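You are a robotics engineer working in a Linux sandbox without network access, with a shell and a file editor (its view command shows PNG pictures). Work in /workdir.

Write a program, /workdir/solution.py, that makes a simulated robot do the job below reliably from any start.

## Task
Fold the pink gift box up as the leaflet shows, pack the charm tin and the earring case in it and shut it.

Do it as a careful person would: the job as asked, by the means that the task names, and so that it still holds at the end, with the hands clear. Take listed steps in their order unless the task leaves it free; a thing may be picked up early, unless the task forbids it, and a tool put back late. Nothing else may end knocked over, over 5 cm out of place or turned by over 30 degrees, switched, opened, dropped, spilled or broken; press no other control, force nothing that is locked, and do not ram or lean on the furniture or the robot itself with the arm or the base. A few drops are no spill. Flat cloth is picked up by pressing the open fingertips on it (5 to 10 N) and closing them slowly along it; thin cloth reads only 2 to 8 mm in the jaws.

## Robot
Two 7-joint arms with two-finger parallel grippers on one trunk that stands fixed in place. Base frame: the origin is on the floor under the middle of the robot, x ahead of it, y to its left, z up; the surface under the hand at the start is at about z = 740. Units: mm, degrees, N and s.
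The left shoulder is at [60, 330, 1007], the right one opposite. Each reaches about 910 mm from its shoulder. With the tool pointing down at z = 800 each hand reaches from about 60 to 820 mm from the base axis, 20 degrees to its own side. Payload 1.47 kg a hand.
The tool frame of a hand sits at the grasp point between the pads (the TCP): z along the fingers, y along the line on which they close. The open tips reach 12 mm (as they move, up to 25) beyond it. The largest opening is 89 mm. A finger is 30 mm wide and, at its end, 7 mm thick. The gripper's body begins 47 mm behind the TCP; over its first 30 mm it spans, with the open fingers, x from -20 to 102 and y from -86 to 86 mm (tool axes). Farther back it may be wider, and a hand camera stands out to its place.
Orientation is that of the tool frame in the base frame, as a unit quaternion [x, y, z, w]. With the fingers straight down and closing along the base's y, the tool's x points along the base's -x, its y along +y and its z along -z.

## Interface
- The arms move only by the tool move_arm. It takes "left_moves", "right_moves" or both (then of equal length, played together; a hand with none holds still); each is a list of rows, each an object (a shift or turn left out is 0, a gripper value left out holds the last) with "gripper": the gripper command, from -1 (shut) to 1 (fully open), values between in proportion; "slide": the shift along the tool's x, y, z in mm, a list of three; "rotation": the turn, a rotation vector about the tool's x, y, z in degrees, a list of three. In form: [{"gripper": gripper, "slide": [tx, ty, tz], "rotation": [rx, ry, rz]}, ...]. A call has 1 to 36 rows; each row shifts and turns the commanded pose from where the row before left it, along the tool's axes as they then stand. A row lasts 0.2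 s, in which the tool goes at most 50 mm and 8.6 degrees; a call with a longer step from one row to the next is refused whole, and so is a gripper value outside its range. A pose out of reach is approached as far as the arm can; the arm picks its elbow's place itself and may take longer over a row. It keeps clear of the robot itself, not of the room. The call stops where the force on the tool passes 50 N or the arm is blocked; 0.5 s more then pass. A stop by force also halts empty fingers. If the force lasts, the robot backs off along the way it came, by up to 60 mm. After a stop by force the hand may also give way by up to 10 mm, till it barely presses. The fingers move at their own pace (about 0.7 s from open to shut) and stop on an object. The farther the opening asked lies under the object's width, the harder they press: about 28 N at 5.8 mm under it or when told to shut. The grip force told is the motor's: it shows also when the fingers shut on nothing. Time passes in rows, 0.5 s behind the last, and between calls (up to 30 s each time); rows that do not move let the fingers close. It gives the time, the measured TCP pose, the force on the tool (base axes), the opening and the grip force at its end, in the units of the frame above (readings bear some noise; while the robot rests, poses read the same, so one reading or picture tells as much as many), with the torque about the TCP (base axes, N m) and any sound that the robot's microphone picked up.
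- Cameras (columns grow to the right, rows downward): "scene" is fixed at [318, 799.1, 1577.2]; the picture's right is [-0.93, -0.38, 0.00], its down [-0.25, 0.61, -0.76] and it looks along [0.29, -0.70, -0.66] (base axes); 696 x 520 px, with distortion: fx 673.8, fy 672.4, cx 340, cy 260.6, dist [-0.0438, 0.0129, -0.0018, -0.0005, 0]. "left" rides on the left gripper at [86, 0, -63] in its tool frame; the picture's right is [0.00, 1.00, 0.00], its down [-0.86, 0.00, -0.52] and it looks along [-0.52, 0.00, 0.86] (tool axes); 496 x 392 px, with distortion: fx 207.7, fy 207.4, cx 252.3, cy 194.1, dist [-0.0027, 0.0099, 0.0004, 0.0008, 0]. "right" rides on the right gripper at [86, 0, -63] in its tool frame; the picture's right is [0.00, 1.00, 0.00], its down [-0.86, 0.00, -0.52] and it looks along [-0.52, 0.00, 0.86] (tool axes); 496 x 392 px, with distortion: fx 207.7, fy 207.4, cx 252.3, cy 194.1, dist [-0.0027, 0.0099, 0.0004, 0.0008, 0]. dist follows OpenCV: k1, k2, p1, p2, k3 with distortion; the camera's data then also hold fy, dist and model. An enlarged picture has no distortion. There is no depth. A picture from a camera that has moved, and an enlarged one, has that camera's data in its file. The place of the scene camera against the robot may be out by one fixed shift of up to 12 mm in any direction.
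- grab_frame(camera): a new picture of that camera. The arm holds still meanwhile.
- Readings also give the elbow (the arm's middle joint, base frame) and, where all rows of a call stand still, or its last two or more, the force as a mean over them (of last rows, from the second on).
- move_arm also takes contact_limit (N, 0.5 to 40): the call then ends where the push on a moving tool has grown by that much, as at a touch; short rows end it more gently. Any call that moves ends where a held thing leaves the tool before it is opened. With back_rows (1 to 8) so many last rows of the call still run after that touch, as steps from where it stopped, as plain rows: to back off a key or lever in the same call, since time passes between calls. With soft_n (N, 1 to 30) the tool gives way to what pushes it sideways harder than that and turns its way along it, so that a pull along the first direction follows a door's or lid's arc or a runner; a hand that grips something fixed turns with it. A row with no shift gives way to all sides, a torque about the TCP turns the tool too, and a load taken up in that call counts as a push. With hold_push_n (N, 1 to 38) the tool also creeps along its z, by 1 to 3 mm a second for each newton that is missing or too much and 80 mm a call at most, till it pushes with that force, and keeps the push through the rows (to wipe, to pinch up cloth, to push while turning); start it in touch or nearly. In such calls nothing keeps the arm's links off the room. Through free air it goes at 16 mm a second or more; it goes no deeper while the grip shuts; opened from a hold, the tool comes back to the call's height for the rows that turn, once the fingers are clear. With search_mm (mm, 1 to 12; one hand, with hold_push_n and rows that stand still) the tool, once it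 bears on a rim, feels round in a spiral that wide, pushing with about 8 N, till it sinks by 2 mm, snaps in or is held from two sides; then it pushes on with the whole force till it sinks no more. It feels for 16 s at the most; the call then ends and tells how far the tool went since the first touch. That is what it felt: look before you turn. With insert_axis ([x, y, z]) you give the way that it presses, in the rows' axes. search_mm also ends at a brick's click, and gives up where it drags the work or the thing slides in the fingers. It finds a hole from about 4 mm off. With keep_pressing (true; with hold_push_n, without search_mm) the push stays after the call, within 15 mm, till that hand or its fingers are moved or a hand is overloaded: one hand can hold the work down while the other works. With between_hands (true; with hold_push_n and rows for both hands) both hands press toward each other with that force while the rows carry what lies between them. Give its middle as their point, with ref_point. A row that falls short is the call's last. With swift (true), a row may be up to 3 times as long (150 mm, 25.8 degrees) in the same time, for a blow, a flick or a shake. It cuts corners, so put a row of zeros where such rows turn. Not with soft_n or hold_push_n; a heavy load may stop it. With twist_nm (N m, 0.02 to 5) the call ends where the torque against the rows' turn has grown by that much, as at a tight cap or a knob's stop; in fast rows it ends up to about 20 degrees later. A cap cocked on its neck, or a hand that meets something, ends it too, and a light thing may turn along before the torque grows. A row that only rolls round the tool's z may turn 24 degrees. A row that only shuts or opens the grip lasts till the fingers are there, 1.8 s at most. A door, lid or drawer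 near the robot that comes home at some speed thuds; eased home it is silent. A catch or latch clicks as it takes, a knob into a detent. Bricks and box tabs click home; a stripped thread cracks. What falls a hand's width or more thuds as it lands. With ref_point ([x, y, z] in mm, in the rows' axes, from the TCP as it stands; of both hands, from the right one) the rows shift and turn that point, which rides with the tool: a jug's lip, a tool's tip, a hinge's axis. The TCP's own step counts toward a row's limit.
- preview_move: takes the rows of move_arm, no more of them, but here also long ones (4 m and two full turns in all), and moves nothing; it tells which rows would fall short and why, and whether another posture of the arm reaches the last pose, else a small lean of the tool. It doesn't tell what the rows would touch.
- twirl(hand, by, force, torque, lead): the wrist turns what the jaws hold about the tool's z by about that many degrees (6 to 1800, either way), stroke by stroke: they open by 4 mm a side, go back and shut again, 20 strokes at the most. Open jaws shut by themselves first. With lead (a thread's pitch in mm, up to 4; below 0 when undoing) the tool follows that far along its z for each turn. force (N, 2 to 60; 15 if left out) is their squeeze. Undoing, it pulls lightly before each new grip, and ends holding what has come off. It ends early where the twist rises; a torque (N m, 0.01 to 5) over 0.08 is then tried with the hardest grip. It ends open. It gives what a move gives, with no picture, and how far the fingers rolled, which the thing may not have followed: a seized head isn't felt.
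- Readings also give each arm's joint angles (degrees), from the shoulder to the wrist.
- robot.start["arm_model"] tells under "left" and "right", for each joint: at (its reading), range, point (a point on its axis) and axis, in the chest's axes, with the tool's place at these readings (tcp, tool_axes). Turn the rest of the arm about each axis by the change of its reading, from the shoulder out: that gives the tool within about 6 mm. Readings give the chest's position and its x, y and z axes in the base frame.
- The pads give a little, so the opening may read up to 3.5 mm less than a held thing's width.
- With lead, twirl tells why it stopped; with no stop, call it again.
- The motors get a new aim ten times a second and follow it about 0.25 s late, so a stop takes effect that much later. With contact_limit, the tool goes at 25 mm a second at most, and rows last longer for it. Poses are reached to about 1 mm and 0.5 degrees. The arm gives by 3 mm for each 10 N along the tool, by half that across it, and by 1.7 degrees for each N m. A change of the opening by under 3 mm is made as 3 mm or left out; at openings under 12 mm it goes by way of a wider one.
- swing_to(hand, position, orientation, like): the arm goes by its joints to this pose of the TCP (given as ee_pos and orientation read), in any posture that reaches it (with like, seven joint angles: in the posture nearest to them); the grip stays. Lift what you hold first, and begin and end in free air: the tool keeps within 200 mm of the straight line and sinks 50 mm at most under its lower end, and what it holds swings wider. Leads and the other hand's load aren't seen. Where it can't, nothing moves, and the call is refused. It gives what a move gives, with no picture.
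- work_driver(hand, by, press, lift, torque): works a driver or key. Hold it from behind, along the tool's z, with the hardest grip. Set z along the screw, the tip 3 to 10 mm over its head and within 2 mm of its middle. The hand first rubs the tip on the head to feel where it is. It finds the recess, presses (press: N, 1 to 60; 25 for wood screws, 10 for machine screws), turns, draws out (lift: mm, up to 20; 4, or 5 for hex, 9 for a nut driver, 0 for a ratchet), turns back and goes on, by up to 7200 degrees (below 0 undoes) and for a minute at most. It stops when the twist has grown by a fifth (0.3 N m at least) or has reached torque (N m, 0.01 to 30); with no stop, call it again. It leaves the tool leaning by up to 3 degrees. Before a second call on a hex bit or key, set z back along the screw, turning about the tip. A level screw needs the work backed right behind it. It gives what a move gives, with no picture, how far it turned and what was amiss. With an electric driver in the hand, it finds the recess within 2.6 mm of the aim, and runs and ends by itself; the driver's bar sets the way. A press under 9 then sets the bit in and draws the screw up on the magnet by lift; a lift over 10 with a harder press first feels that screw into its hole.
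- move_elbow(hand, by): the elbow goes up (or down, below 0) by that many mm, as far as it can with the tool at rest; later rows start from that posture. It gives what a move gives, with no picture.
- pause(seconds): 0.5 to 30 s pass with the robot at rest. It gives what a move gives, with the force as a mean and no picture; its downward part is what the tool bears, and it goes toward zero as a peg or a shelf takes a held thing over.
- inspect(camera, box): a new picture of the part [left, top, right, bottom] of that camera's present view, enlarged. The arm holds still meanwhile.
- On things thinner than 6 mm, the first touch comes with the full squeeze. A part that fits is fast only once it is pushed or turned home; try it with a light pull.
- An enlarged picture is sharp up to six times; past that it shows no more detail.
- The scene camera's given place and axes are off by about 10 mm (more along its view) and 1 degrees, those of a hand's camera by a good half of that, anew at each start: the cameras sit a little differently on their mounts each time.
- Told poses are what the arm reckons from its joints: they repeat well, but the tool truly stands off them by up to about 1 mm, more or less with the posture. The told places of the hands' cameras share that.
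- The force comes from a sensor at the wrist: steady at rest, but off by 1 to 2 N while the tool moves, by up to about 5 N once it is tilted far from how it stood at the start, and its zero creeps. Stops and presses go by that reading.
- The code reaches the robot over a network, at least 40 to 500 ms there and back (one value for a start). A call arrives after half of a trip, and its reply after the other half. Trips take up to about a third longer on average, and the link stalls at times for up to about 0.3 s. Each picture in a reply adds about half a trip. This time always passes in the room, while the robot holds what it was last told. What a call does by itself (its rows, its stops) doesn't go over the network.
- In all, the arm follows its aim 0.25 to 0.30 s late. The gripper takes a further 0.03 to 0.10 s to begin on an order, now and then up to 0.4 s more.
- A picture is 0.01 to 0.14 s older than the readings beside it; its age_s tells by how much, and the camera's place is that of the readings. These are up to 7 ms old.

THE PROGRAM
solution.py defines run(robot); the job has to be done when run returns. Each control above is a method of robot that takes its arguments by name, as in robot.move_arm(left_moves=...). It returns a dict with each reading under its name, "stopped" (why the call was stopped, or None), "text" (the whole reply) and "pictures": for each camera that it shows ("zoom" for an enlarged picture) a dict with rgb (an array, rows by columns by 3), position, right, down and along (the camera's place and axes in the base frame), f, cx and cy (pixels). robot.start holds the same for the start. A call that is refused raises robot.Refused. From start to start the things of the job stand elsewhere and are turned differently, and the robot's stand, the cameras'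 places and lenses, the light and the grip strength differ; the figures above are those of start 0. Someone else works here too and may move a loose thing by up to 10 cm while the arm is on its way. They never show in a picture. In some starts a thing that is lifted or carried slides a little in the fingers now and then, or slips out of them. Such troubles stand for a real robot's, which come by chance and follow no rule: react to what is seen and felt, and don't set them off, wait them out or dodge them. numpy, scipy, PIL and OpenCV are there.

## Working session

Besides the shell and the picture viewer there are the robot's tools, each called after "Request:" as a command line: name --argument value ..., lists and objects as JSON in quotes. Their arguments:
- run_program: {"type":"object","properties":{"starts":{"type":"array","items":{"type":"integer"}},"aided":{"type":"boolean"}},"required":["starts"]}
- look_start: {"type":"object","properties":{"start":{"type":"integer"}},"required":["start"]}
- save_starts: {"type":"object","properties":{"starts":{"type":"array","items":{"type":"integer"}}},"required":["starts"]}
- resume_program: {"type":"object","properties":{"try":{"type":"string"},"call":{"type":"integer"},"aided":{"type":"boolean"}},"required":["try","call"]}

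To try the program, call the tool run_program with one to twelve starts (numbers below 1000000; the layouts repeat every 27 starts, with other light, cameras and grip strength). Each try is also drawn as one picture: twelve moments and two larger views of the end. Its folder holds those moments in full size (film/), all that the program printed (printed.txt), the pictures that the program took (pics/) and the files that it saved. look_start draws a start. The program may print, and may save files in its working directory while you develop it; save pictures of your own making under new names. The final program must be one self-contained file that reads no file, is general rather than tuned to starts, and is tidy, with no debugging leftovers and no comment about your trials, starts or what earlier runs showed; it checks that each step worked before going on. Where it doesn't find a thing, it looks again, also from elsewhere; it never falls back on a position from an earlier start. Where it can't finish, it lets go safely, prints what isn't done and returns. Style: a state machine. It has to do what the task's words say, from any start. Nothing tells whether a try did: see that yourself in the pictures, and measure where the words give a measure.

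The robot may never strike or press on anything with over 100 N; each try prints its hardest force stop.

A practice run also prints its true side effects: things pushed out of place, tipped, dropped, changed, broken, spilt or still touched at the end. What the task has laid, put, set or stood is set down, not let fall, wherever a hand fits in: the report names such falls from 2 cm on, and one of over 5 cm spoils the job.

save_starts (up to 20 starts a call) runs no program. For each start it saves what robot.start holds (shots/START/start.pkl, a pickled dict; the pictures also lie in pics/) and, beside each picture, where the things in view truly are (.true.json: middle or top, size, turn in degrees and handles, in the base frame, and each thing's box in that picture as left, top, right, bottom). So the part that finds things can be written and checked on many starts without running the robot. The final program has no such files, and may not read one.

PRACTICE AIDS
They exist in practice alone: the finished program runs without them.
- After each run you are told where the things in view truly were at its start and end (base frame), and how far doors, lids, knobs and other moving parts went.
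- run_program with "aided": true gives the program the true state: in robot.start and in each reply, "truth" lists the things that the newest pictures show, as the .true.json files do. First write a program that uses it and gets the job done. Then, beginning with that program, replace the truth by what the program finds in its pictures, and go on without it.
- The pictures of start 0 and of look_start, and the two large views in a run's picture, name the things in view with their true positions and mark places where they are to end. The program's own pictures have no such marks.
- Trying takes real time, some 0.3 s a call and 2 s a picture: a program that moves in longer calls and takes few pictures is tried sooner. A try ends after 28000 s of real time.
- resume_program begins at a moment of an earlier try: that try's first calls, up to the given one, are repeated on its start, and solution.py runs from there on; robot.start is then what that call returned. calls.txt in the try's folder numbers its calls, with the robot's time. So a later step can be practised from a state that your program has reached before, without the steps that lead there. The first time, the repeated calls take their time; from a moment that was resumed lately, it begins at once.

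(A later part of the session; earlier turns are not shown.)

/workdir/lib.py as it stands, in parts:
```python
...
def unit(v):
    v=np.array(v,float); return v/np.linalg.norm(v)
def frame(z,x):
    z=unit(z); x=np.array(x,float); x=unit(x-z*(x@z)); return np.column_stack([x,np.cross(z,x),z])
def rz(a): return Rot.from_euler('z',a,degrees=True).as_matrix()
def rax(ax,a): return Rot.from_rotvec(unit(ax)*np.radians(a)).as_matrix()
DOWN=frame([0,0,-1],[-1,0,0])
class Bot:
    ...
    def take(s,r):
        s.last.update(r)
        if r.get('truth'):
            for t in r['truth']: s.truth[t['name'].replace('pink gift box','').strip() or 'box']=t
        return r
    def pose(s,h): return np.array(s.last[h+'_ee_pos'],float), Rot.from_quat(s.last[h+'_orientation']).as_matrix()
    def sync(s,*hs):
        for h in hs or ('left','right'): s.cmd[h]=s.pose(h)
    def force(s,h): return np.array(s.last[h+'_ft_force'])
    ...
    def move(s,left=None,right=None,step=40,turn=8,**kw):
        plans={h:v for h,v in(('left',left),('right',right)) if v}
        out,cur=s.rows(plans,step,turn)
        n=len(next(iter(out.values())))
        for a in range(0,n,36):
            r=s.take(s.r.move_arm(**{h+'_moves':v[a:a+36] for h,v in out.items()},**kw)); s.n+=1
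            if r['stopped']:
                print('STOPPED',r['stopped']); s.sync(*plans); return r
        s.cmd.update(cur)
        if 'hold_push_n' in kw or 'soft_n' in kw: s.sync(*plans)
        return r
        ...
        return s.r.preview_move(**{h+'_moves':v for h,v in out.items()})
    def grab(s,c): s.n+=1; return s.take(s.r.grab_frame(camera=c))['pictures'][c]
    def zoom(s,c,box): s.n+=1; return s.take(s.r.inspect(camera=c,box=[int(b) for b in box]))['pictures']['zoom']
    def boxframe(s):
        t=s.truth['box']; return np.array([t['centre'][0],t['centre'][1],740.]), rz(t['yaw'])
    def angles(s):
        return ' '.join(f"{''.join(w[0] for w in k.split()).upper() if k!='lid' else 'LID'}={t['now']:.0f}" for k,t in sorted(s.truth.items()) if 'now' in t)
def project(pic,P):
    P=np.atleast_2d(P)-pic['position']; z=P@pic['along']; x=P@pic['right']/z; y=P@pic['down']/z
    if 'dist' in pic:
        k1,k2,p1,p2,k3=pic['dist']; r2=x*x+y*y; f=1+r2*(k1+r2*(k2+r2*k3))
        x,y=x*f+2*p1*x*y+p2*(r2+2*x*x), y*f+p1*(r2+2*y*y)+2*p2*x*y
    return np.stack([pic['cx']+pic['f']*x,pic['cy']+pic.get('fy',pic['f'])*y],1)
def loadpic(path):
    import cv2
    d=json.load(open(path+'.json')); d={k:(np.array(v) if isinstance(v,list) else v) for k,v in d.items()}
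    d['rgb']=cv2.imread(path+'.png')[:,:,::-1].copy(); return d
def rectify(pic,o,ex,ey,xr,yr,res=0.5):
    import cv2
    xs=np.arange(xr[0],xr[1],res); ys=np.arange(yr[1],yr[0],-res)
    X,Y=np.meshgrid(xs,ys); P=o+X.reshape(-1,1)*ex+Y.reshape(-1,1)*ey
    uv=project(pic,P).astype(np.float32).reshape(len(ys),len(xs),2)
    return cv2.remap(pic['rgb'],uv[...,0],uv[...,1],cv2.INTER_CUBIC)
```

Request:
run_program --starts '[23]' --aided true

```text
start 23: the program ran to its end; ended at 8 s after 14 calls; force stops 0; side effects: none; picture: runs/004_start23/film.png
truly, at the start (base frame, mm): pink gift box middle [552.0, 80.0, 741.0], turned -93.0 degrees; charm tin middle [572.0, 283.0, 748.0], turned 99.0 degrees; pink gift box inside top [553.0, 80.0, 743.0], turned -93.0 degrees; earring case middle [591.0, -127.0, 748.0], turned -31.0 degrees; pink gift box right front ear middle [454.0, -23.0, 741.0], turned to -0.0 degrees (shut 90.0, open 0.0); pink gift box right side middle [547.0, -27.0, 741.0], turned to -0.0 degrees (shut 90.0, open 0.0); pink gift box left front ear middle [465.0, 191.0, 741.0], turned to -0.0 degrees (shut 90.0, open 0.0); pink gift box left side middle [557.0, 187.0, 741.0], turned to -0.0 degrees (shut 90.0, open 0.0); pink gift box front wall middle [460.0, 84.0, 741.0], turned to -0.0 degrees (shut 90.0, open 0.0); pink gift box wall top middle [431.0, 86.0, 741.0], turned to -0.0 degrees (shut 90.0, open 0.0); pink gift box inner wall middle [402.0, 87.0, 741.0], turned to -0.0 degrees (shut 90.0, open 0.0); pink gift box right back ear middle [638.0, -31.0, 741.0], turned to 0.0 degrees (shut 90.0, open 0.0); pink gift box left back ear middle [649.0, 182.0, 741.0], turned to 0.0 degrees (shut 90.0, open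 0.0); pink gift box back wall middle [644.0, 75.0, 741.0], turned to -0.0 degrees (shut 90.0, open 0.0); pink gift box right lid wing middle [729.0, -25.0, 741.0], turned to 0.0 degrees (shut 90.0, open 0.0); pink gift box lid middle [731.0, 71.0, 741.0], turned to -0.0 degrees (shut 90.0, open 0.0)
truly, at the end (base frame, mm): pink gift box middle [552.0, 80.0, 741.0], turned -93.0 degrees; charm tin middle [572.0, 283.0, 748.0], turned 99.0 degrees; pink gift box inside top [553.0, 80.0, 743.0], turned -93.0 degrees; earring case middle [591.0, -127.0, 748.0], turned -31.0 degrees; pink gift box front wall middle [460.0, 84.0, 741.0], turned to -0.0 degrees (shut 90.0, open 0.0); pink gift box right side middle [547.0, -27.0, 741.0], turned to -0.0 degrees (shut 90.0, open 0.0); pink gift box wall top middle [431.0, 86.0, 741.0], turned to -0.0 degrees (shut 90.0, open 0.0); pink gift box right front ear middle [454.0, -23.0, 741.0], turned to -0.0 degrees (shut 90.0, open 0.0); pink gift box inner wall middle [402.0, 87.0, 741.0], turned to -0.0 degrees (shut 90.0, open 0.0); pink gift box back wall middle [644.0, 75.0, 741.0], turned to -0.0 degrees (shut 90.0, open 0.0); pink gift box left side middle [557.0, 187.0, 741.0], turned to -0.0 degrees (shut 90.0, open 0.0); pink gift box left front ear middle [465.0, 191.0, 741.0], turned to -0.0 degrees (shut 90.0, open 0.0); pink gift box right back ear middle [638.0, -31.0, 741.0], turned to 0.0 degrees (shut 90.0, open 0.0); pink gift box left back ear middle [649.0, 182.0, 741.0], turned to 0.0 degrees (shut 90.0, open 0.0); pink gift box lid middle [731.0, 71.0, 741.0], turned to -0.0 degrees (shut 90.0, open 0.0); pink gift box right lid wing middle [729.0, -25.0, 741.0], turned to 0.0 degrees (shut 90.0,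 open 0.0)
truly, parts that move: pink gift box right front ear turns from 90 (shut) to 0 (open) degrees: -0 at the start, -0 to -0 on the way, -0 at the end; pink gift box right side turns from 90 (shut) to 0 (open) degrees: -0 at the start, -0 to -0 on the way, -0 at the end; pink gift box left front ear turns from 90 (shut) to 0 (open) degrees: -0 at the start, -0 to -0 on the way, -0 at the end; pink gift box left side turns from 90 (shut) to 0 (open) degrees: -0 at the start, -0 to -0 on the way, -0 at the end; pink gift box front wall turns from 90 (shut) to 0 (open) degrees: -0 at the start, -0 to -0 on the way, -0 at the end; pink gift box wall top turns from 90 (shut) to 0 (open) degrees: -0 at the start, -0 to -0 on the way, -0 at the end; pink gift box inner wall turns from 90 (shut) to 0 (open) degrees: -0 at the start, -0 to -0 on the way, -0 at the end; pink gift box right back ear turns from 90 (shut) to 0 (open) degrees: 0 at the start, 0 to 0 on the way, 0 at the end
ent', 'left_width', 'left_gripper_force', 'left_joint angles', 'left_elbow', 'right_ee_pos', 'right_orientation', 'right_ft_force', 'right_moment', 'right_width', 'right_gripper_force', 'right_joint angles', 'right_elbow', "left joints allow a turn about the tool's z of", 'chest position', 'chest axes', 'truth', 'pictures']) dict_keys([])
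[[-0.9  0.  -0.5]
 [ 0.   1.   0. ]
 [ 0.5  0.  -0.9]]
4.932147979736328 [ 521.3   80.  1001.7] time_s: 3.7
left_ee_pos: [350.2, 450.3, 1050.0]
left_orientation: [0.0, 1.0, 0.001, 0.0]
left_ft_force: [0.2, -0.2, 0.2]
left_moment: [0.03, 0.02, 0.0]
left_width: 0.0
left_gripper_force: 20.0
left_joint angles: [51.8, -58.0, -45.3, 129.5, -37.5, 97.2, -161.7]
left_elbow: [-51.8, 533.0, 1193.0]
right_ee_pos: [508.8, 48.3, 1002.6]
right_orientation: [0.002, 0.975, 0.0, -0.223]
right_ft_force: [0.1, 0.0, 0.0]
right_moment: [-0.02, 0.0, 0.0]
right_width: 88.7
right_gripper_force: 0.1
right_joint angles: [31.2, 58.7, 10.2, 21.7, 8.1, 120.3, -138.8]
right_elbow: [292.0, -178.0, 1114.9]
right hand out of reach, approached as far as the arm can: row 5 (row 5: the arm is stretched; short by 34.0 mm and 5.0 degrees)
right joints allow a turn about the tool's z of: [320.0, -40.0]
chest position: [-0.1, 0.0, 1007.0]
chest axes: [[1.0, 0.0, 0.0], [0.0, 1.0, 0.0], [0.0, 0.0, 1.0]]
10.959773778915405 [ 741.3   80.  1001.7] time_s: 6.0
left_ee_pos: [350.2, 450.1, 1050.0]
left_orientation: [0.0, 1.0, 0.001, 0.0]
left_ft_force: [0.2, 0.0, 0.1]
left_moment: [0.01, 0.02, 0.0]
left_width: 0.0
left_gripper_force: 20.3
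left_joint angles: [51.8, -58.0, -45.3, 129.5, -37.5, 97.1, -161.7]
left_elbow: [-51.8, 533.0, 1193.0]
right_ee_pos: [509.3, 47.1, 1002.5]
right_orientation: [0.001, 0.975, 0.0, -0.223]
right_ft_force: [0.2, 0.2, 0.1]
right_moment: [-0.04, 0.01, 0.01]
right_width: 88.7
right_gripper_force: 0.0
right_joint angles: [31.2, 58.7, 10.1, 21.6, 8.1, 120.4, -138.9]
right_elbow: [292.0, -178.9, 1115.1]
right hand out of reach, approached as far as the arm can: row 1 (row 1: the arm is stretched; short by 36.0 mm and 0.0 degrees)
right joints allow a turn about the tool's z of: [320.0, -40.0]
chest position: [-0.1, 0.0, 1007.0]
chest axes: [[1.0, 0.0, 0.0], [0.0, 1.0, 0.0], [0.0, 0.0, 1.0]]
15.407023668289185
left hand would fall short: row 1 (row 1: the arm would meet the other arm; short by 96.0 mm and 0.0 degrees; no clear posture reaches the last pose from here; it does with the tool turned by [-15.0, 0.0, 0.0] degrees about the base axes)
```

```bash
cd /workdir; ls runs/004_start23/pics; cat runs/004_start23/calls.txt; cat > rect.py <<'EOF'
from lib import *
import cv2,sys
run='runs/004_start23/pics/'
o=np.array([552,80,743.]);B=rz(-93)
import glob
fs=sorted(glob.glob(run+'*_right.png')); print(fs)
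p=loadpic(fs[1][:-4])
im=rectify(p,o,B[:,0],B[:,1],(-160,160),(-200,310),0.5)
cv2.imwrite('my/rect.png',np.hstack([cv2.resize(p['rgb'],None,fx=1020/392,fy=1020/392),im])[:,:,::-1])
EOF
python3 rect.py
```

```text
000_left.json
000_left.png
000_right.json
000_right.png
000_scene.json
000_scene.png
003_right.json
003_right.png
004_zoom.json
004_zoom.png
005_zoom.json
005_zoom.png
006_zoom.json
006_zoom.png
007_zoom.json
007_zoom.png
010_right.json
010_right.png
011_zoom.json
011_zoom.png
012_zoom.json
012_zoom.png
013_zoom.json
013_zoom.png
014_zoom.json
014_zoom.png
1 1.7 s move_arm
2 3.7 s move_arm
3 3.9 s grab_frame
4 4.2 s inspect
5 4.4 s inspect
6 4.7 s inspect
7 5.0 s inspect
8 6.0 s move_arm
9 6.1 s grab_frame
10 6.5 s inspect
11 6.8 s inspect
12 7.0 s inspect
13 7.3 s inspect
14 7.6 s preview_move
['runs/004_start23/pics/000_right.png', 'runs/004_start23/pics/003_right.png', 'runs/004_start23/pics/010_right.png']
```

View /workdir/my/rect.png

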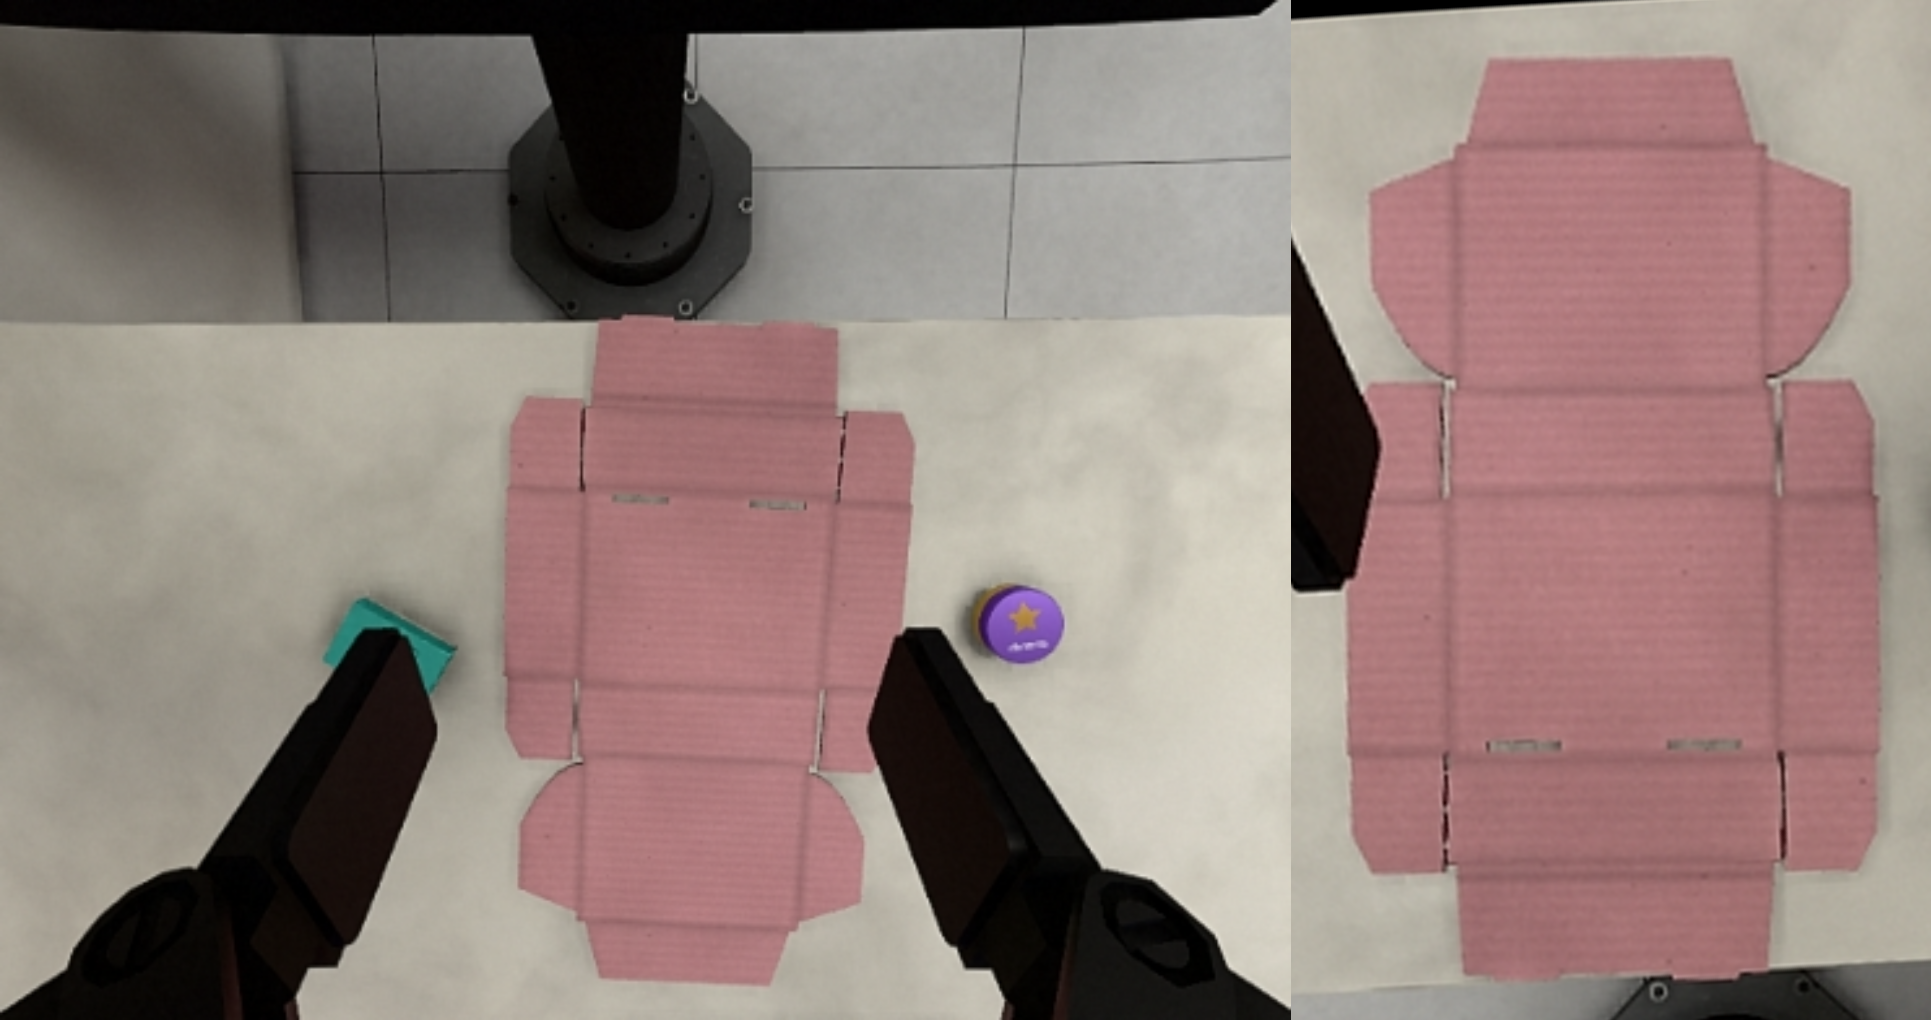

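```bash
cd /workdir
cat > kin.py <<'EOF'
import numpy as np, pickle
from scipy.spatial.transform import Rotation as Rot
S=pickle.load(open('/workdir/shots/0/start.pkl','rb'))
def rodr(a,t):
    K=np.array([[0,-a[2],a[1]],[a[2],0,-a[0]],[-a[1],a[0],0]]); return np.eye(3)+np.sin(t)*K+(1-np.cos(t))*K@K
class Arm:
    def __init__(s,h,start=S):
        m=start['arm_model'][h]; s.q0=np.radians(m['at']); s.lim=np.radians(m['range'])
        s.pt=np.array(m['point'])+[0,0,1007]; s.ax=np.array(m['axis']); s.ax/=np.linalg.norm(s.ax,axis=1)[:,None]
        s.tcp=np.array(m['tcp'])+[0,0,1007]; s.R=np.array(m['tool_axes']).T
    def fk(s,q):
        R=np.eye(3); t=np.zeros(3); P=[];A=[]
        for i in range(7):
            P.append(R@s.pt[i]+t); A.append(R@s.ax[i])
            Ri=rodr(s.ax[i],q[i]-s.q0[i]); t=t+R@(s.pt[i]-Ri@s.pt[i]); R=R@Ri
        return R@s.tcp+t,R@s.R,np.array(P),np.array(A)
    def ik(s,p,R,q,it=60):
        q=q.copy()
        for _ in range(it):
            pp,RR,P,A=s.fk(q)
            e=np.r_[(p-pp)/300,Rot.from_matrix(R@RR.T).as_rotvec()]
            if np.linalg.norm(e)<1e-3: return q,True
            J=np.vstack([np.cross(A,pp-P).T/300,A.T])
            d=J.T@np.linalg.solve(J@J.T+1e-3*np.eye(6),e); d*=min(1,0.3/np.abs(d).max())
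            q=np.clip(q+d,s.lim[:,0],s.lim[:,1])
        return q,False
if __name__=='__main__':
    np.set_printoptions(precision=1,suppress=True)
    for h in('left','right'):
        a=Arm(h); p,R,P,A=a.fk(np.zeros(7)); print(h,p,R,P,A,sep='\n')
        p,R,P,A=a.fk(np.radians([31.2, 58.7, 10.2, 21.7, 8.1, 120.3, -138.8])); print(p,Rot.from_matrix(R).as_quat()*100)
EOF
python3 kin.py
cat > solution.py <<'EOF'
import sys; sys.path.insert(0,'/workdir')
from lib import *
def run(robot):
    b=Bot(robot); o,B=b.boxframe()
    sc=robot.start['pictures']['scene']
    p=np.array([520,-20,880.])
    b.move(left=[([300,450,1080],DOWN,1)],right=[(p,DOWN,-1)])
    v=unit(p-sc['position']); print(v)
    # tool z horizontal, perpendicular to the view
    z=unit([1,0,0]-v*v[0])
    def shot():
        b.move(right=[(None,None)]*3)
        pp,R=b.pose('right'); print(pp,R,b.last['right_width'])
        u=project(sc,pp-R[:,2]*70)[0]
        b.zoom('scene',[u[0]-170,u[1]-127,u[0]+170,u[1]+127])
        u=project(sc,pp-R[:,2]*10)[0]
        b.zoom('scene',[u[0]-70,u[1]-52,u[0]+70,u[1]+52])
    p=np.array([600,-20,980.])
    v=unit(p-sc['position']);z=unit([1,0,0]-v*v[0])
    R1=frame(z,v)
    r=b.move(right=[(p,R1,-1)]); print(r['text']); shot()
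    b.move(right=[(p,R1,1)]); shot()
    R2=R1@rz(90)
    r=b.move(right=[(p,R2,-1)]); print(r['text']); shot()
EOF
```

```text
left
[ -41.   329.9 1889.3]
[[-1. -0.  0.]
 [ 0. -1. -0.]
 [ 0.  0.  1.]]
[[  60.   330.  1007. ]
 [  60.   330.  1007. ]
 [  60.   330.  1300. ]
 [ 112.5  330.1 1300. ]
 [  35.1  330.  1642.5]
 [  35.1  330.  1642.5]
 [ -41.   330.  1739.5]]
[[ 0.  0. -1.]
 [ 0.  1.  0.]
 [-0. -0. -1.]
 [ 0.  1.  0.]
 [-0.  0. -1.]
 [ 0.  1.  0.]
 [-0.  0. -1.]]
[ 509.   -48.3 1002.2] [ -0.2  97.5  -0.1 -22.3]
right
[ -41.  -329.9 1889.3]
[[-1. -0. -0.]
 [ 0. -1. -0.]
 [-0. -0.  1.]]
[[  60.  -330.  1007. ]
 [  60.  -330.  1007. ]
 [  60.  -330.  1300. ]
 [ 112.5 -330.  1300. ]
 [  35.  -330.1 1642.6]
 [  35.  -330.1 1642.6]
 [ -41.  -330.  1739.5]]
[[ 0.  0.  1.]
 [ 0.  1.  0.]
 [-0. -0.  1.]
 [ 0.  1.  0.]
 [-0. -0.  1.]
 [ 0.  1.  0.]
 [-0. -0.  1.]]
[ 509.1   48.2 1002.4] [  0.2  97.5   0.1 -22.3]
```

Request:
run_program --starts '[23]' --aided true

```text
start 23: the program ran to its end; ended at 16 s after 13 calls; force stops 0; side effects: none; picture: runs/005_start23/film.png
truly, at the start (base frame, mm): pink gift box middle [552.0, 80.0, 741.0], turned -93.0 degrees; charm tin middle [572.0, 283.0, 748.0], turned 99.0 degrees; pink gift box inside top [553.0, 80.0, 743.0], turned -93.0 degrees; earring case middle [591.0, -127.0, 748.0], turned -31.0 degrees; pink gift box right front ear middle [454.0, -23.0, 741.0], turned to -0.0 degrees (shut 90.0, open 0.0); pink gift box right side middle [547.0, -27.0, 741.0], turned to -0.0 degrees (shut 90.0, open 0.0); pink gift box left front ear middle [465.0, 191.0, 741.0], turned to -0.0 degrees (shut 90.0, open 0.0); pink gift box left side middle [557.0, 187.0, 741.0], turned to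 -0.0 degrees (shut 90.0, open 0.0); pink gift box front wall middle [460.0, 84.0, 741.0], turned to -0.0 degrees (shut 90.0, open 0.0); pink gift box wall top middle [431.0, 86.0, 741.0], turned to -0.0 degrees (shut 90.0, open 0.0); pink gift box inner wall middle [402.0, 87.0, 741.0], turned to -0.0 degrees (shut 90.0, open 0.0); pink gift box right back ear middle [638.0, -31.0, 741.0], turned to 0.0 degrees (shut 90.0, open 0.0); pink gift box left back ear middle [649.0, 182.0, 741.0], turned to 0.0 degrees (shut 90.0, open 0.0); pink gift box back wall middle [644.0, 75.0, 741.0], turned to -0.0 degrees (shut 90.0, open 0.0); pink gift box right lid wing middle [729.0, -25.0, 741.0], turned to 0.0 degrees (shut 90.0, open 0.0); pink gift box lid middle [731.0, 71.0, 741.0], turned to -0.0 degrees (shut 90.0, open 0.0)
truly, at the end (base frame, mm): pink gift box middle [552.0, 80.0, 741.0], turned -93.0 degrees; charm tin middle [572.0, 283.0, 748.0], turned 99.0 degrees; pink gift box inside top [553.0, 80.0, 743.0], turned -93.0 degrees; earring case middle [591.0, -127.0, 748.0], turned -31.0 degrees; pink gift box right back ear middle [638.0, -31.0, 741.0], turned to 0.0 degrees (shut 90.0, open 0.0); pink gift box right side middle [547.0, -27.0, 741.0], turned to -0.0 degrees (shut 90.0, open 0.0); pink gift box back wall middle [644.0, 75.0, 741.0], turned to -0.0 degrees (shut 90.0, open 0.0); pink gift box right lid wing middle [729.0, -25.0, 741.0], turned to 0.0 degrees (shut 90.0, open 0.0); pink gift box right front ear middle [454.0, -23.0, 741.0], turned to -0.0 degrees (shut 90.0, open 0.0); pink gift box lid middle [731.0, 71.0, 741.0], turned to -0.0 degrees (shut 90.0, open 0.0); pink gift box front wall middle [460.0, 84.0, 741.0], turned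 to -0.0 degrees (shut 90.0, open 0.0); pink gift box wall top middle [431.0, 86.0, 741.0], turned to -0.0 degrees (shut 90.0, open 0.0); pink gift box left back ear middle [649.0, 182.0, 741.0], turned to 0.0 degrees (shut 90.0, open 0.0); pink gift box left side middle [557.0, 187.0, 741.0], turned to -0.0 degrees (shut 90.0, open 0.0); pink gift box inner wall middle [402.0, 87.0, 741.0], turned to -0.0 degrees (shut 90.0, open 0.0); pink gift box lid flap middle [813.0, 67.0, 741.0], turned to 0.0 degrees (shut 90.0, open 0.0)
truly, parts that move: pink gift box right front ear turns from 90 (shut) to 0 (open) degrees: -0 at the start, -0 to -0 on the way, -0 at the end; pink gift box right side turns from 90 (shut) to 0 (open) degrees: -0 at the start, -0 to -0 on the way, -0 at the end; pink gift box left front ear turns from 90 (shut) to 0 (open) degrees: -0 at the start, -0 to -0 on the way, -0 at the end; pink gift box left side turns from 90 (shut) to 0 (open) degrees: -0 at the start, -0 to -0 on the way, -0 at the end; pink gift box front wall turns from 90 (shut) to 0 (open) degrees: -0 at the start, -0 to -0 on the way, -0 at the end; pink gift box wall top turns from 90 (shut) to 0 (open) degrees: -0 at the start, -0 to -0 on the way, -0 at the end; pink gift box inner wall turns from 90 (shut) to 0 (open) degrees: -0 at the start, -0 to -0 on the way, -0 at the end; pink gift box right back ear turns from 90 (shut) to 0 (open) degrees: 0 at the start, 0 to 0 on the way, 0 at the end
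[ 0.1 -0.8 -0.5]
time_s: 5.6
left_ee_pos: [299.7, 449.9, 1080.3]
left_orientation: [0.0, 1.0, -0.001, 0.001]
left_ft_force: [0.0, 0.0, 0.1]
left_moment: [0.0, 0.01, -0.01]
left_width: 88.7
left_gripper_force: 0.1
left_joint angles: [48.3, -64.7, -37.4, 129.7, -34.8, 106.2, -160.8]
left_elbow: [-80.9, 536.0, 1170.0]
right_ee_pos: [599.9, -19.1, 980.0]
right_orientation: [-0.406, 0.547, -0.342, 0.648]
right_ft_force: [0.3, -0.5, 0.4]
right_moment: [0.02, 0.01, 0.04]
right_width: 0.0
right_gripper_force: 23.1
right_joint angles: [50.6, 16.1, -10.8, 130.0, -144.4, 63.9, -81.0]
right_elbow: [151.2, -235.1, 1274.0]
right joints allow a turn about the tool's z of: [260.0, -100.0]
chest position: [-0.1, 0.0, 1007.0]
chest axes: [[1.0, 0.0, 0.0], [0.0, 1.0, 0.0], [0.0, 0.0, 1.0]]
[600.1 -19.4 980.1] [[ 0.2  0.   1. ]
 [-0.9  0.4  0.1]
 [-0.4 -0.9  0.1]] 0.0
[600.1 -19.4 980.1] [[ 0.2  0.   1. ]
 [-0.9  0.4  0.1]
 [-0.4 -0.9  0.1]] 88.7
time_s: 14.1
left_ee_pos: [299.7, 449.9, 1080.3]
left_orientation: [0.0, 1.0, -0.001, 0.001]
left_ft_force: [0.0, 0.1, 0.2]
left_moment: [-0.02, 0.01, 0.0]
left_width: 88.7
left_gripper_force: 0.0
left_joint angles: [48.3, -64.7, -37.3, 129.7, -34.8, 106.2, -160.8]
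left_elbow: [-80.9, 536.0, 1170.0]
right_ee_pos: [600.1, -19.5, 981.0]
right_orientation: [0.098, 0.673, 0.216, 0.7]
right_ft_force: [0.6, -0.4, 0.3]
right_moment: [0.03, 0.0, 0.05]
right_width: 0.0
right_gripper_force: 19.9
right_joint angles: [44.4, 15.8, -4.5, 130.2, -145.0, 64.9, 7.7]
right_elbow: [155.9, -242.0, 1275.0]
right joints allow a turn about the tool's z of: [170.0, -190.0]
chest position: [-0.1, 0.0, 1007.0]
chest axes: [[1.0, 0.0, 0.0], [0.0, 1.0, 0.0], [0.0, 0.0, 1.0]]
[600.1 -19.5 980.7] [[ 0.  -0.2  1. ]
 [ 0.4  0.9  0.2]
 [-0.9  0.4  0.1]] 0.0
```

```bash
cd /workdir; cat > rect.py <<'EOF'
from lib import *
import cv2,glob
fs=sorted(glob.glob('runs/005_start23/pics/*_zoom.png'))
R1=Rot.from_quat([-0.406, 0.547, -0.342, 0.648]).as_matrix();R2=Rot.from_quat([0.098, 0.673, 0.216, 0.7]).as_matrix()
p=np.array([600.1,-19.4,980.3]); out=[]
for k in (0,1):
  row=[]
  for i,(R,ax) in enumerate(((R1,1),(R1,1),(R2,0))):
    pic=loadpic(fs[2*i+k][:-4])
    xr,yr,res=((-170,170),(-50,260),0.5) if k==0 else ((-68,68),(-40,60),0.2)
    im=rectify(pic,p,R[:,ax],-R[:,2],xr,yr,res)
    im=(255*(im/255.)**0.55).astype(np.uint8)
    g=50 if k==0 else 10
    for x in range(-200,200,g):
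        u=int((x-xr[0])/res); cv2.line(im,(u,0),(u,2000),(255,0,0) if x==0 else (0,160,255),1)
    for y in range(-200,300,g):
        v=int((yr[1]-y)/res); cv2.line(im,(0,v),(2000,v),(255,0,0) if y==0 else (0,160,255),1)
    row.append(im)
  out.append(np.hstack(row))
cv2.imwrite('my/rect.jpg',np.vstack(out)[:,:,::-1])
EOF
python3 rect.py
```

```text
(no output)
```

View /workdir/my/rect.jpg

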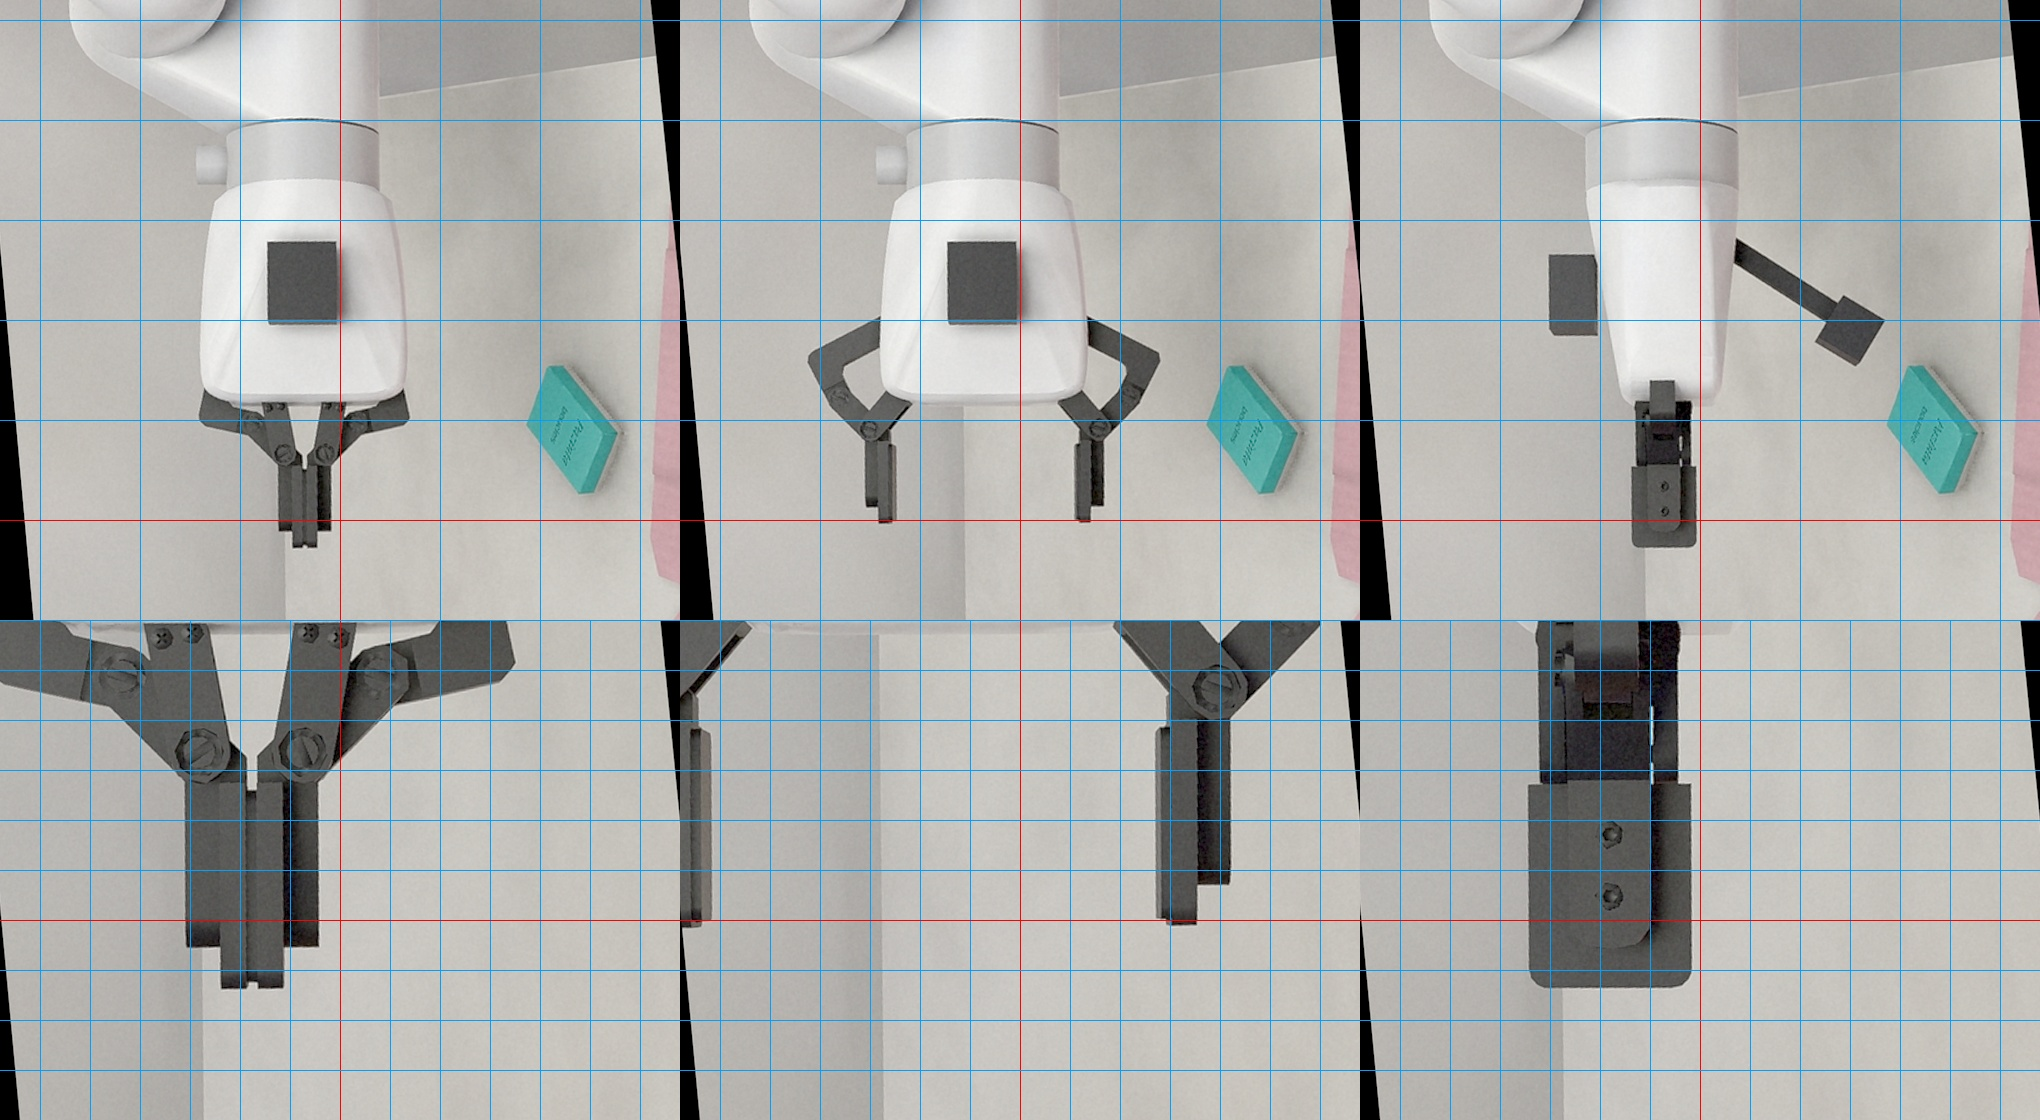

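```bash
cd /workdir
cat >> lib.py <<'EOF'
TIP=25.
def tcp(tip,R,ext=TIP): return np.array(tip,float)-R[:,2]*ext
def rep(b,tag=''):
    s=tag
    for h in('left','right'):
        p,R=b.pose(h); s+=f" | {h[0]} tip{p+R[:,2]*TIP} F{b.force(h)} w{b.last[h+'_width']}"
    print(s); t=b.truth['box']; print('     box',t['centre'],t['yaw'],t['tilt'],b.angles())
EOF
cat > solution.py <<'EOF'
import sys; sys.path.insert(0,'/workdir')
from lib import *
def run(robot):
    b=Bot(robot); o,B=b.boxframe()
    W=lambda x,y,z: o+B@np.array([x,y,z])
    RL=rax(B[:,1],-20)@frame([0,0,-1],-B[:,0])
    RR=frame([0,0,-1],-B[:,1])
    print(RL,RR)
    r=b.move(left=[(tcp(W(10,0,100),RL),RL,-1),(tcp(W(10,0,12),RL),RL,-1)],right=[(tcp(W(141,-30,100),RR),RR,-1),(tcp(W(141,-30,8),RR),RR,-1)]); print(r['text'])
    r=b.move(left=[(tcp(W(10,0,0),RL),RL)],step=2,contact_limit=3); rep(b,'L touch')
    r=b.move(left=[(None,None)]*5,hold_push_n=12,keep_pressing=True); rep(b,'L press'); print(r['text'])
    r=b.move(right=[(tcp(W(141,-30,-5),RR),RR)],step=1,contact_limit=2); rep(b,'R touch'); print(r['text'])
    b.move(right=[(None,None)]*3); rep(b)
    b.move(right=[(b.cmd['right'][0]+[0,0,1],None)]); rep(b)
    b.grab('scene')
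EOF
```

```text
(no output)
```

Request:
run_program --starts '[23]' --aided true

```text
start 23: the program ran to its end; ended at 12 s after 7 calls; force stops 0; side effects: none; picture: runs/006_start23/film.png
truly, at the start (base frame, mm): pink gift box middle [552.0, 80.0, 741.0], turned -93.0 degrees; charm tin middle [572.0, 283.0, 748.0], turned 99.0 degrees; pink gift box inside top [553.0, 80.0, 743.0], turned -93.0 degrees; earring case middle [591.0, -127.0, 748.0], turned -31.0 degrees; pink gift box right front ear middle [454.0, -23.0, 741.0], turned to -0.0 degrees (shut 90.0, open 0.0); pink gift box right side middle [547.0, -27.0, 741.0], turned to -0.0 degrees (shut 90.0, open 0.0); pink gift box left front ear middle [465.0, 191.0, 741.0], turned to -0.0 degrees (shut 90.0, open 0.0); pink gift box left side middle [557.0, 187.0, 741.0], turned to -0.0 degrees (shut 90.0, open 0.0); pink gift box front wall middle [460.0, 84.0, 741.0], turned to -0.0 degrees (shut 90.0, open 0.0); pink gift box wall top middle [431.0, 86.0, 741.0], turned to -0.0 degrees (shut 90.0, open 0.0); pink gift box inner wall middle [402.0, 87.0, 741.0], turned to -0.0 degrees (shut 90.0, open 0.0); pink gift box right back ear middle [638.0, -31.0, 741.0], turned to 0.0 degrees (shut 90.0, open 0.0); pink gift box left back ear middle [649.0, 182.0, 741.0], turned to 0.0 degrees (shut 90.0, open 0.0); pink gift box back wall middle [644.0, 75.0, 741.0], turned to -0.0 degrees (shut 90.0, open 0.0); pink gift box right lid wing middle [729.0, -25.0, 741.0], turned to 0.0 degrees (shut 90.0, open 0.0); pink gift box lid middle [731.0, 71.0, 741.0], turned to -0.0 degrees (shut 90.0, open 0.0)
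truly, at the end (base frame, mm): pink gift box middle [552.0, 80.0, 741.0], turned -93.0 degrees; charm tin middle [572.0, 283.0, 748.0], turned 99.0 degrees; pink gift box inside top [553.0, 80.0, 743.0], turned -93.0 degrees; earring case middle [591.0, -127.0, 748.0], turned -31.0 degrees; pink gift box left side middle [557.0, 187.0, 741.0], turned to -0.0 degrees (shut 90.0, open 0.0); pink gift box left front ear middle [465.0, 191.0, 741.0], turned to -0.0 degrees (shut 90.0, open 0.0); pink gift box right side middle [547.0, -27.0, 741.0], turned to -0.0 degrees (shut 90.0, open 0.0); pink gift box right front ear middle [454.0, -23.0, 741.0], turned to -0.0 degrees (shut 90.0, open 0.0); pink gift box front wall middle [460.0, 84.0, 741.0], turned to -0.0 degrees (shut 90.0, open 0.0); pink gift box wall top middle [431.0, 86.0, 741.0], turned to -0.0 degrees (shut 90.0, open 0.0); pink gift box inner wall middle [402.0, 87.0, 741.0], turned to -0.0 degrees (shut 90.0, open 0.0); pink gift box left back ear middle [649.0, 182.0, 741.0], turned to 0.0 degrees (shut 90.0, open 0.0); pink gift box back wall middle [644.0, 75.0, 741.0], turned to -0.0 degrees (shut 90.0, open 0.0); pink gift box right back ear middle [638.0, -31.0, 741.0], turned to 0.0 degrees (shut 90.0, open 0.0); pink gift box left lid wing middle [738.0, 167.0, 741.0], turned to 0.0 degrees (shut 90.0, open 0.0); pink gift box lid middle [731.0, 71.0, 741.0], turned to -0.0 degrees (shut 90.0, open 0.0)
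truly, parts that move: pink gift box right front ear turns from 90 (shut) to 0 (open) degrees: -0 at the start, -0 to -0 on the way, -0 at the end; pink gift box right side turns from 90 (shut) to 0 (open) degrees: -0 at the start, -0 to -0 on the way, -0 at the end; pink gift box left front ear turns from 90 (shut) to 0 (open) degrees: -0 at the start, -0 to -0 on the way, -0 at the end; pink gift box left side turns from 90 (shut) to 0 (open) degrees: -0 at the start, -0 to -0 on the way, -0 at the end; pink gift box front wall turns from 90 (shut) to 0 (open) degrees: -0 at the start, -0 to -0 on the way, -0 at the end; pink gift box wall top turns from 90 (shut) to 0 (open) degrees: -0 at the start, -0 to -0 on the way, -0 at the end; pink gift box inner wall turns from 90 (shut) to 0 (open) degrees: -0 at the start, -0 to -0 on the way, -0 at the end; pink gift box right back ear turns from 90 (shut) to 0 (open) degrees: 0 at the start, 0 to 0 on the way, 0 at the end
-0 RBE=0 RFE=-0 RLW=0 RS=-0 WT=-0
time_s: 6.0
left_ee_pos: [516.0, 148.5, 881.8]
left_orientation: [0.511, 0.85, -0.094, 0.085]
left_ft_force: [-0.3, -0.1, 0.1]
left_mean force: [0.09, -0.31, 0.11]
left_still pressing with: 12
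left_moment: [0.02, -0.03, 0.01]
left_width: 0.0
left_gripper_force: 19.8
left_joint angles: [129.4, -106.7, -66.4, 120.7, -90.0, 104.4, -175.1]
left_elbow: [279.0, 521.0, 943.1]
left hand out of reach, approached as far as the arm can: row 4 (row 4: joint 7 at its end (1 is at the shoulder); short by 0.0 mm and 0.0 degrees)
right_ee_pos: [498.7, -70.7, 901.1]
right_orientation: [0.02, 1.0, -0.002, -0.001]
right_ft_force: [0.0, 0.1, -0.1]
right_mean force: [0.01, 0.16, 0.06]
right_moment: [-0.02, 0.0, 0.0]
right_width: 0.0
right_gripper_force: 23.0
right_joint angles: [28.0, 11.6, 2.8, 113.8, -0.9, 54.9, -146.5]
right_elbow: [156.1, -276.0, 1283.1]
left joints allow a turn about the tool's z of: [0.0, -350.0]
chest position: [-0.1, 0.0, 1007.0]
chest axes: [[1.0, 0.0, 0.0], [0.0, 1.0, 0.0], [0.0, 0.0, 1.0]]
R touch | l tip[517.1 142.4 857.7] F[-0.4  0.   0.3] w0.0 | r tip[498.5 -70.7 863. ] F[0.  0.2 0. ] w0.0
     box [552.0, 80.0, 741.0] -93.0 0 BW=-0 FW=-0 IW=-0 LBE=0 LFE=-0 LLW=0 LS=-0 LID=-0 RBE=0 RFE=-0 RLW=0 RS=-0 WT=-0
time_s: 9.3
left_ee_pos: [515.9, 148.5, 881.9]
left_orientation: [0.511, 0.85, -0.093, 0.084]
left_ft_force: [-0.4, 0.0, 0.3]
left_still pressing with: 12
left_moment: [0.01, -0.06, 0.01]
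left_width: 0.0
left_gripper_force: 19.7
left_joint angles: [130.5, -109.1, -64.7, 120.7, -91.6, 106.8, -175.2]
left_elbow: [281.0, 515.2, 931.9]
right_ee_pos: [498.6, -70.6, 888.0]
right_orientation: [0.02, 1.0, -0.002, -0.002]
right_ft_force: [0.0, 0.2, 0.0]
right_moment: [-0.02, 0.0, 0.0]
right_width: 0.0
right_gripper_force: 22.6
right_joint angles: [27.9, 12.7, 2.9, 114.6, -1.0, 53.0, -146.4]
right_elbow: [161.1, -274.0, 1281.1]
right joints allow a turn about the tool's z of: [330.0, -30.0]
chest position: [-0.1, 0.0, 1007.0]
chest axes: [[1.0, 0.0, 0.0], [0.0, 1.0, 0.0], [0.0, 0.0, 1.0]]
 | l tip[517.1 142.4 857.7] F[-0.4  0.   0.1] w0.0 | r tip[498.6 -70.6 863.2] F[-0.1  0.   0.1] w0.0
     box [552.0, 80.0, 741.0] -93.0 0 BW=-0 FW=-0 IW=-0 LBE=0 LFE=-0 LLW=0 LS=-0 LID=-0 RBE=0 RFE=-0 RLW=0 RS=-0 WT=-0
 | l tip[517.1 142.4 857.7] F[-0.3 -0.1  0.1] w0.0 | r tip[498.6 -70.6 863.2] F[ 0.3  0.1 -0.3] w0.0
     box [552.0, 80.0, 741.0] -93.0 0 BW=-0 FW=-0 IW=-0 LBE=0 LFE=-0 LLW=0 LS=-0 LID=-0 RBE=0 RFE=-0 RLW=0 RS=-0 WT=-0
```

```bash
cd /workdir; cat >> kin.py <<'EOF'
def natural(a,p,R,q3=0.):
    """IK with joint 3 held near q3 (elbow up)."""
    sg=a.ax[0][2]
    d=p-R[:,2]*247-a.pt[0]
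    best=None
    for q7 in (0,2.2,-2.2):
      for q5 in (0,1.2,-1.2):
        q=np.array([sg*np.arctan2(d[1],d[0]),0.3,np.radians(q3),1.8,q5,1.1,q7])
        for _ in range(80):
            pp,RR,P,A=a.fk(q)
            e=np.r_[(p-pp)/300,Rot.from_matrix(R@RR.T).as_rotvec()]
            if np.linalg.norm(e)<1e-3: break
            J=np.vstack([np.cross(A,pp-P).T/300,A.T]); J[:,2]=0
            dq=J.T@np.linalg.solve(J@J.T+1e-4*np.eye(6),e); dq*=min(1,0.4/np.abs(dq).max())
            q=np.clip(q+dq,a.lim[:,0],a.lim[:,1])
        else: continue
        c=abs(q[4])+0.3*abs(q[6])+(5 if q[3]>np.radians(165) else 0)
        if best is None or c<best[0]: best=(c,q)
        if abs(q[4])<1.5: return q
    return None if best is None else best[1]
EOF
python3 - <<'EOF'
import re
s=open('/workdir/lib.py').read()
s=s.replace("    def grab(s,c)","""    def swing(s,h,p,R,q3=0):
        from kin import Arm,natural
        q=natural(Arm(h),np.array(p,float),R,q3); kw={}
        if q is not None: kw['like']=[float(x) for x in np.degrees(q)]
        else: print('no IK')
        r=s.take(s.r.swing_to(hand=h,position=[float(x) for x in p],orientation=[float(x) for x in Rot.from_matrix(R).as_quat()],**kw)); s.n+=1
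        if r['stopped']: print('STOPPED swing',r['stopped']); s.sync(h)
        else: s.cmd[h]=(np.array(p,float),R)
        return r
    def grab(s,c)""")
s=s.replace("""            if r['stopped']:
                print('STOPPED',r['stopped']); s.sync(*plans); return r""","""            for l in r['text'].split('\\n'):
                if 'out of reach' in l or 'sound' in l or 'heard' in l: print('  !!',s.n,l[:170])
            if r['stopped']:
                print('  stop',s.n,r['stopped'][:110]); s.sync(*plans); return r""")
s=s.replace("print(s); t=b.truth['box']; print('     box',t['centre'],t['yaw'],t['tilt'],b.angles())","print(b.n,s); t=b.truth['box']; print('     box',t['centre'],t['yaw'],t['tilt'],b.angles())")
s=s.replace("if 'now' in t)","if 'now' in t and abs(t['now'])>=1)")
open('/workdir/lib.py','w').write(s)
EOF
cat > solution.py <<'EOF'
import sys; sys.path.insert(0,'/workdir')
from lib import *
def run(robot):
    b=Bot(robot); o,B=b.boxframe()
    W=lambda x,y,z: o+B@np.array([x,y,z])
    RL=rax(B[:,1],-25)@frame([0,0,-1],B[:,1])
    RR=frame([0,0,-1],-B[:,1])
    b.swing('left',tcp(W(10,0,150),RL),RL)
    r=b.move(left=[(tcp(W(10,0,100),RL),RL,-1),(tcp(W(10,0,12),RL),RL,-1)],right=[(tcp(W(141,-30,100),RR),RR,-1),(tcp(W(141,-30,8),RR),RR,-1)]); rep(b)
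    r=b.move(left=[(tcp(W(10,0,0),RL),RL)],step=2,contact_limit=3); rep(b,'L touch')
    r=b.move(left=[(None,None)]*5,hold_push_n=12,keep_pressing=True); rep(b,'L press')
    r=b.move(right=[(tcp(W(141,-30,-5),RR),RR)],step=1,contact_limit=2); rep(b,'R touch')
    b.move(right=[(None,None)]*3); rep(b)
    b.move(right=[(b.cmd['right'][0]+[0,0,1],None)]); rep(b)
    print(b.last['left_joint angles'],b.last['right_joint angles'])
    b.grab('scene')
EOF
```

```text
(no output)
```

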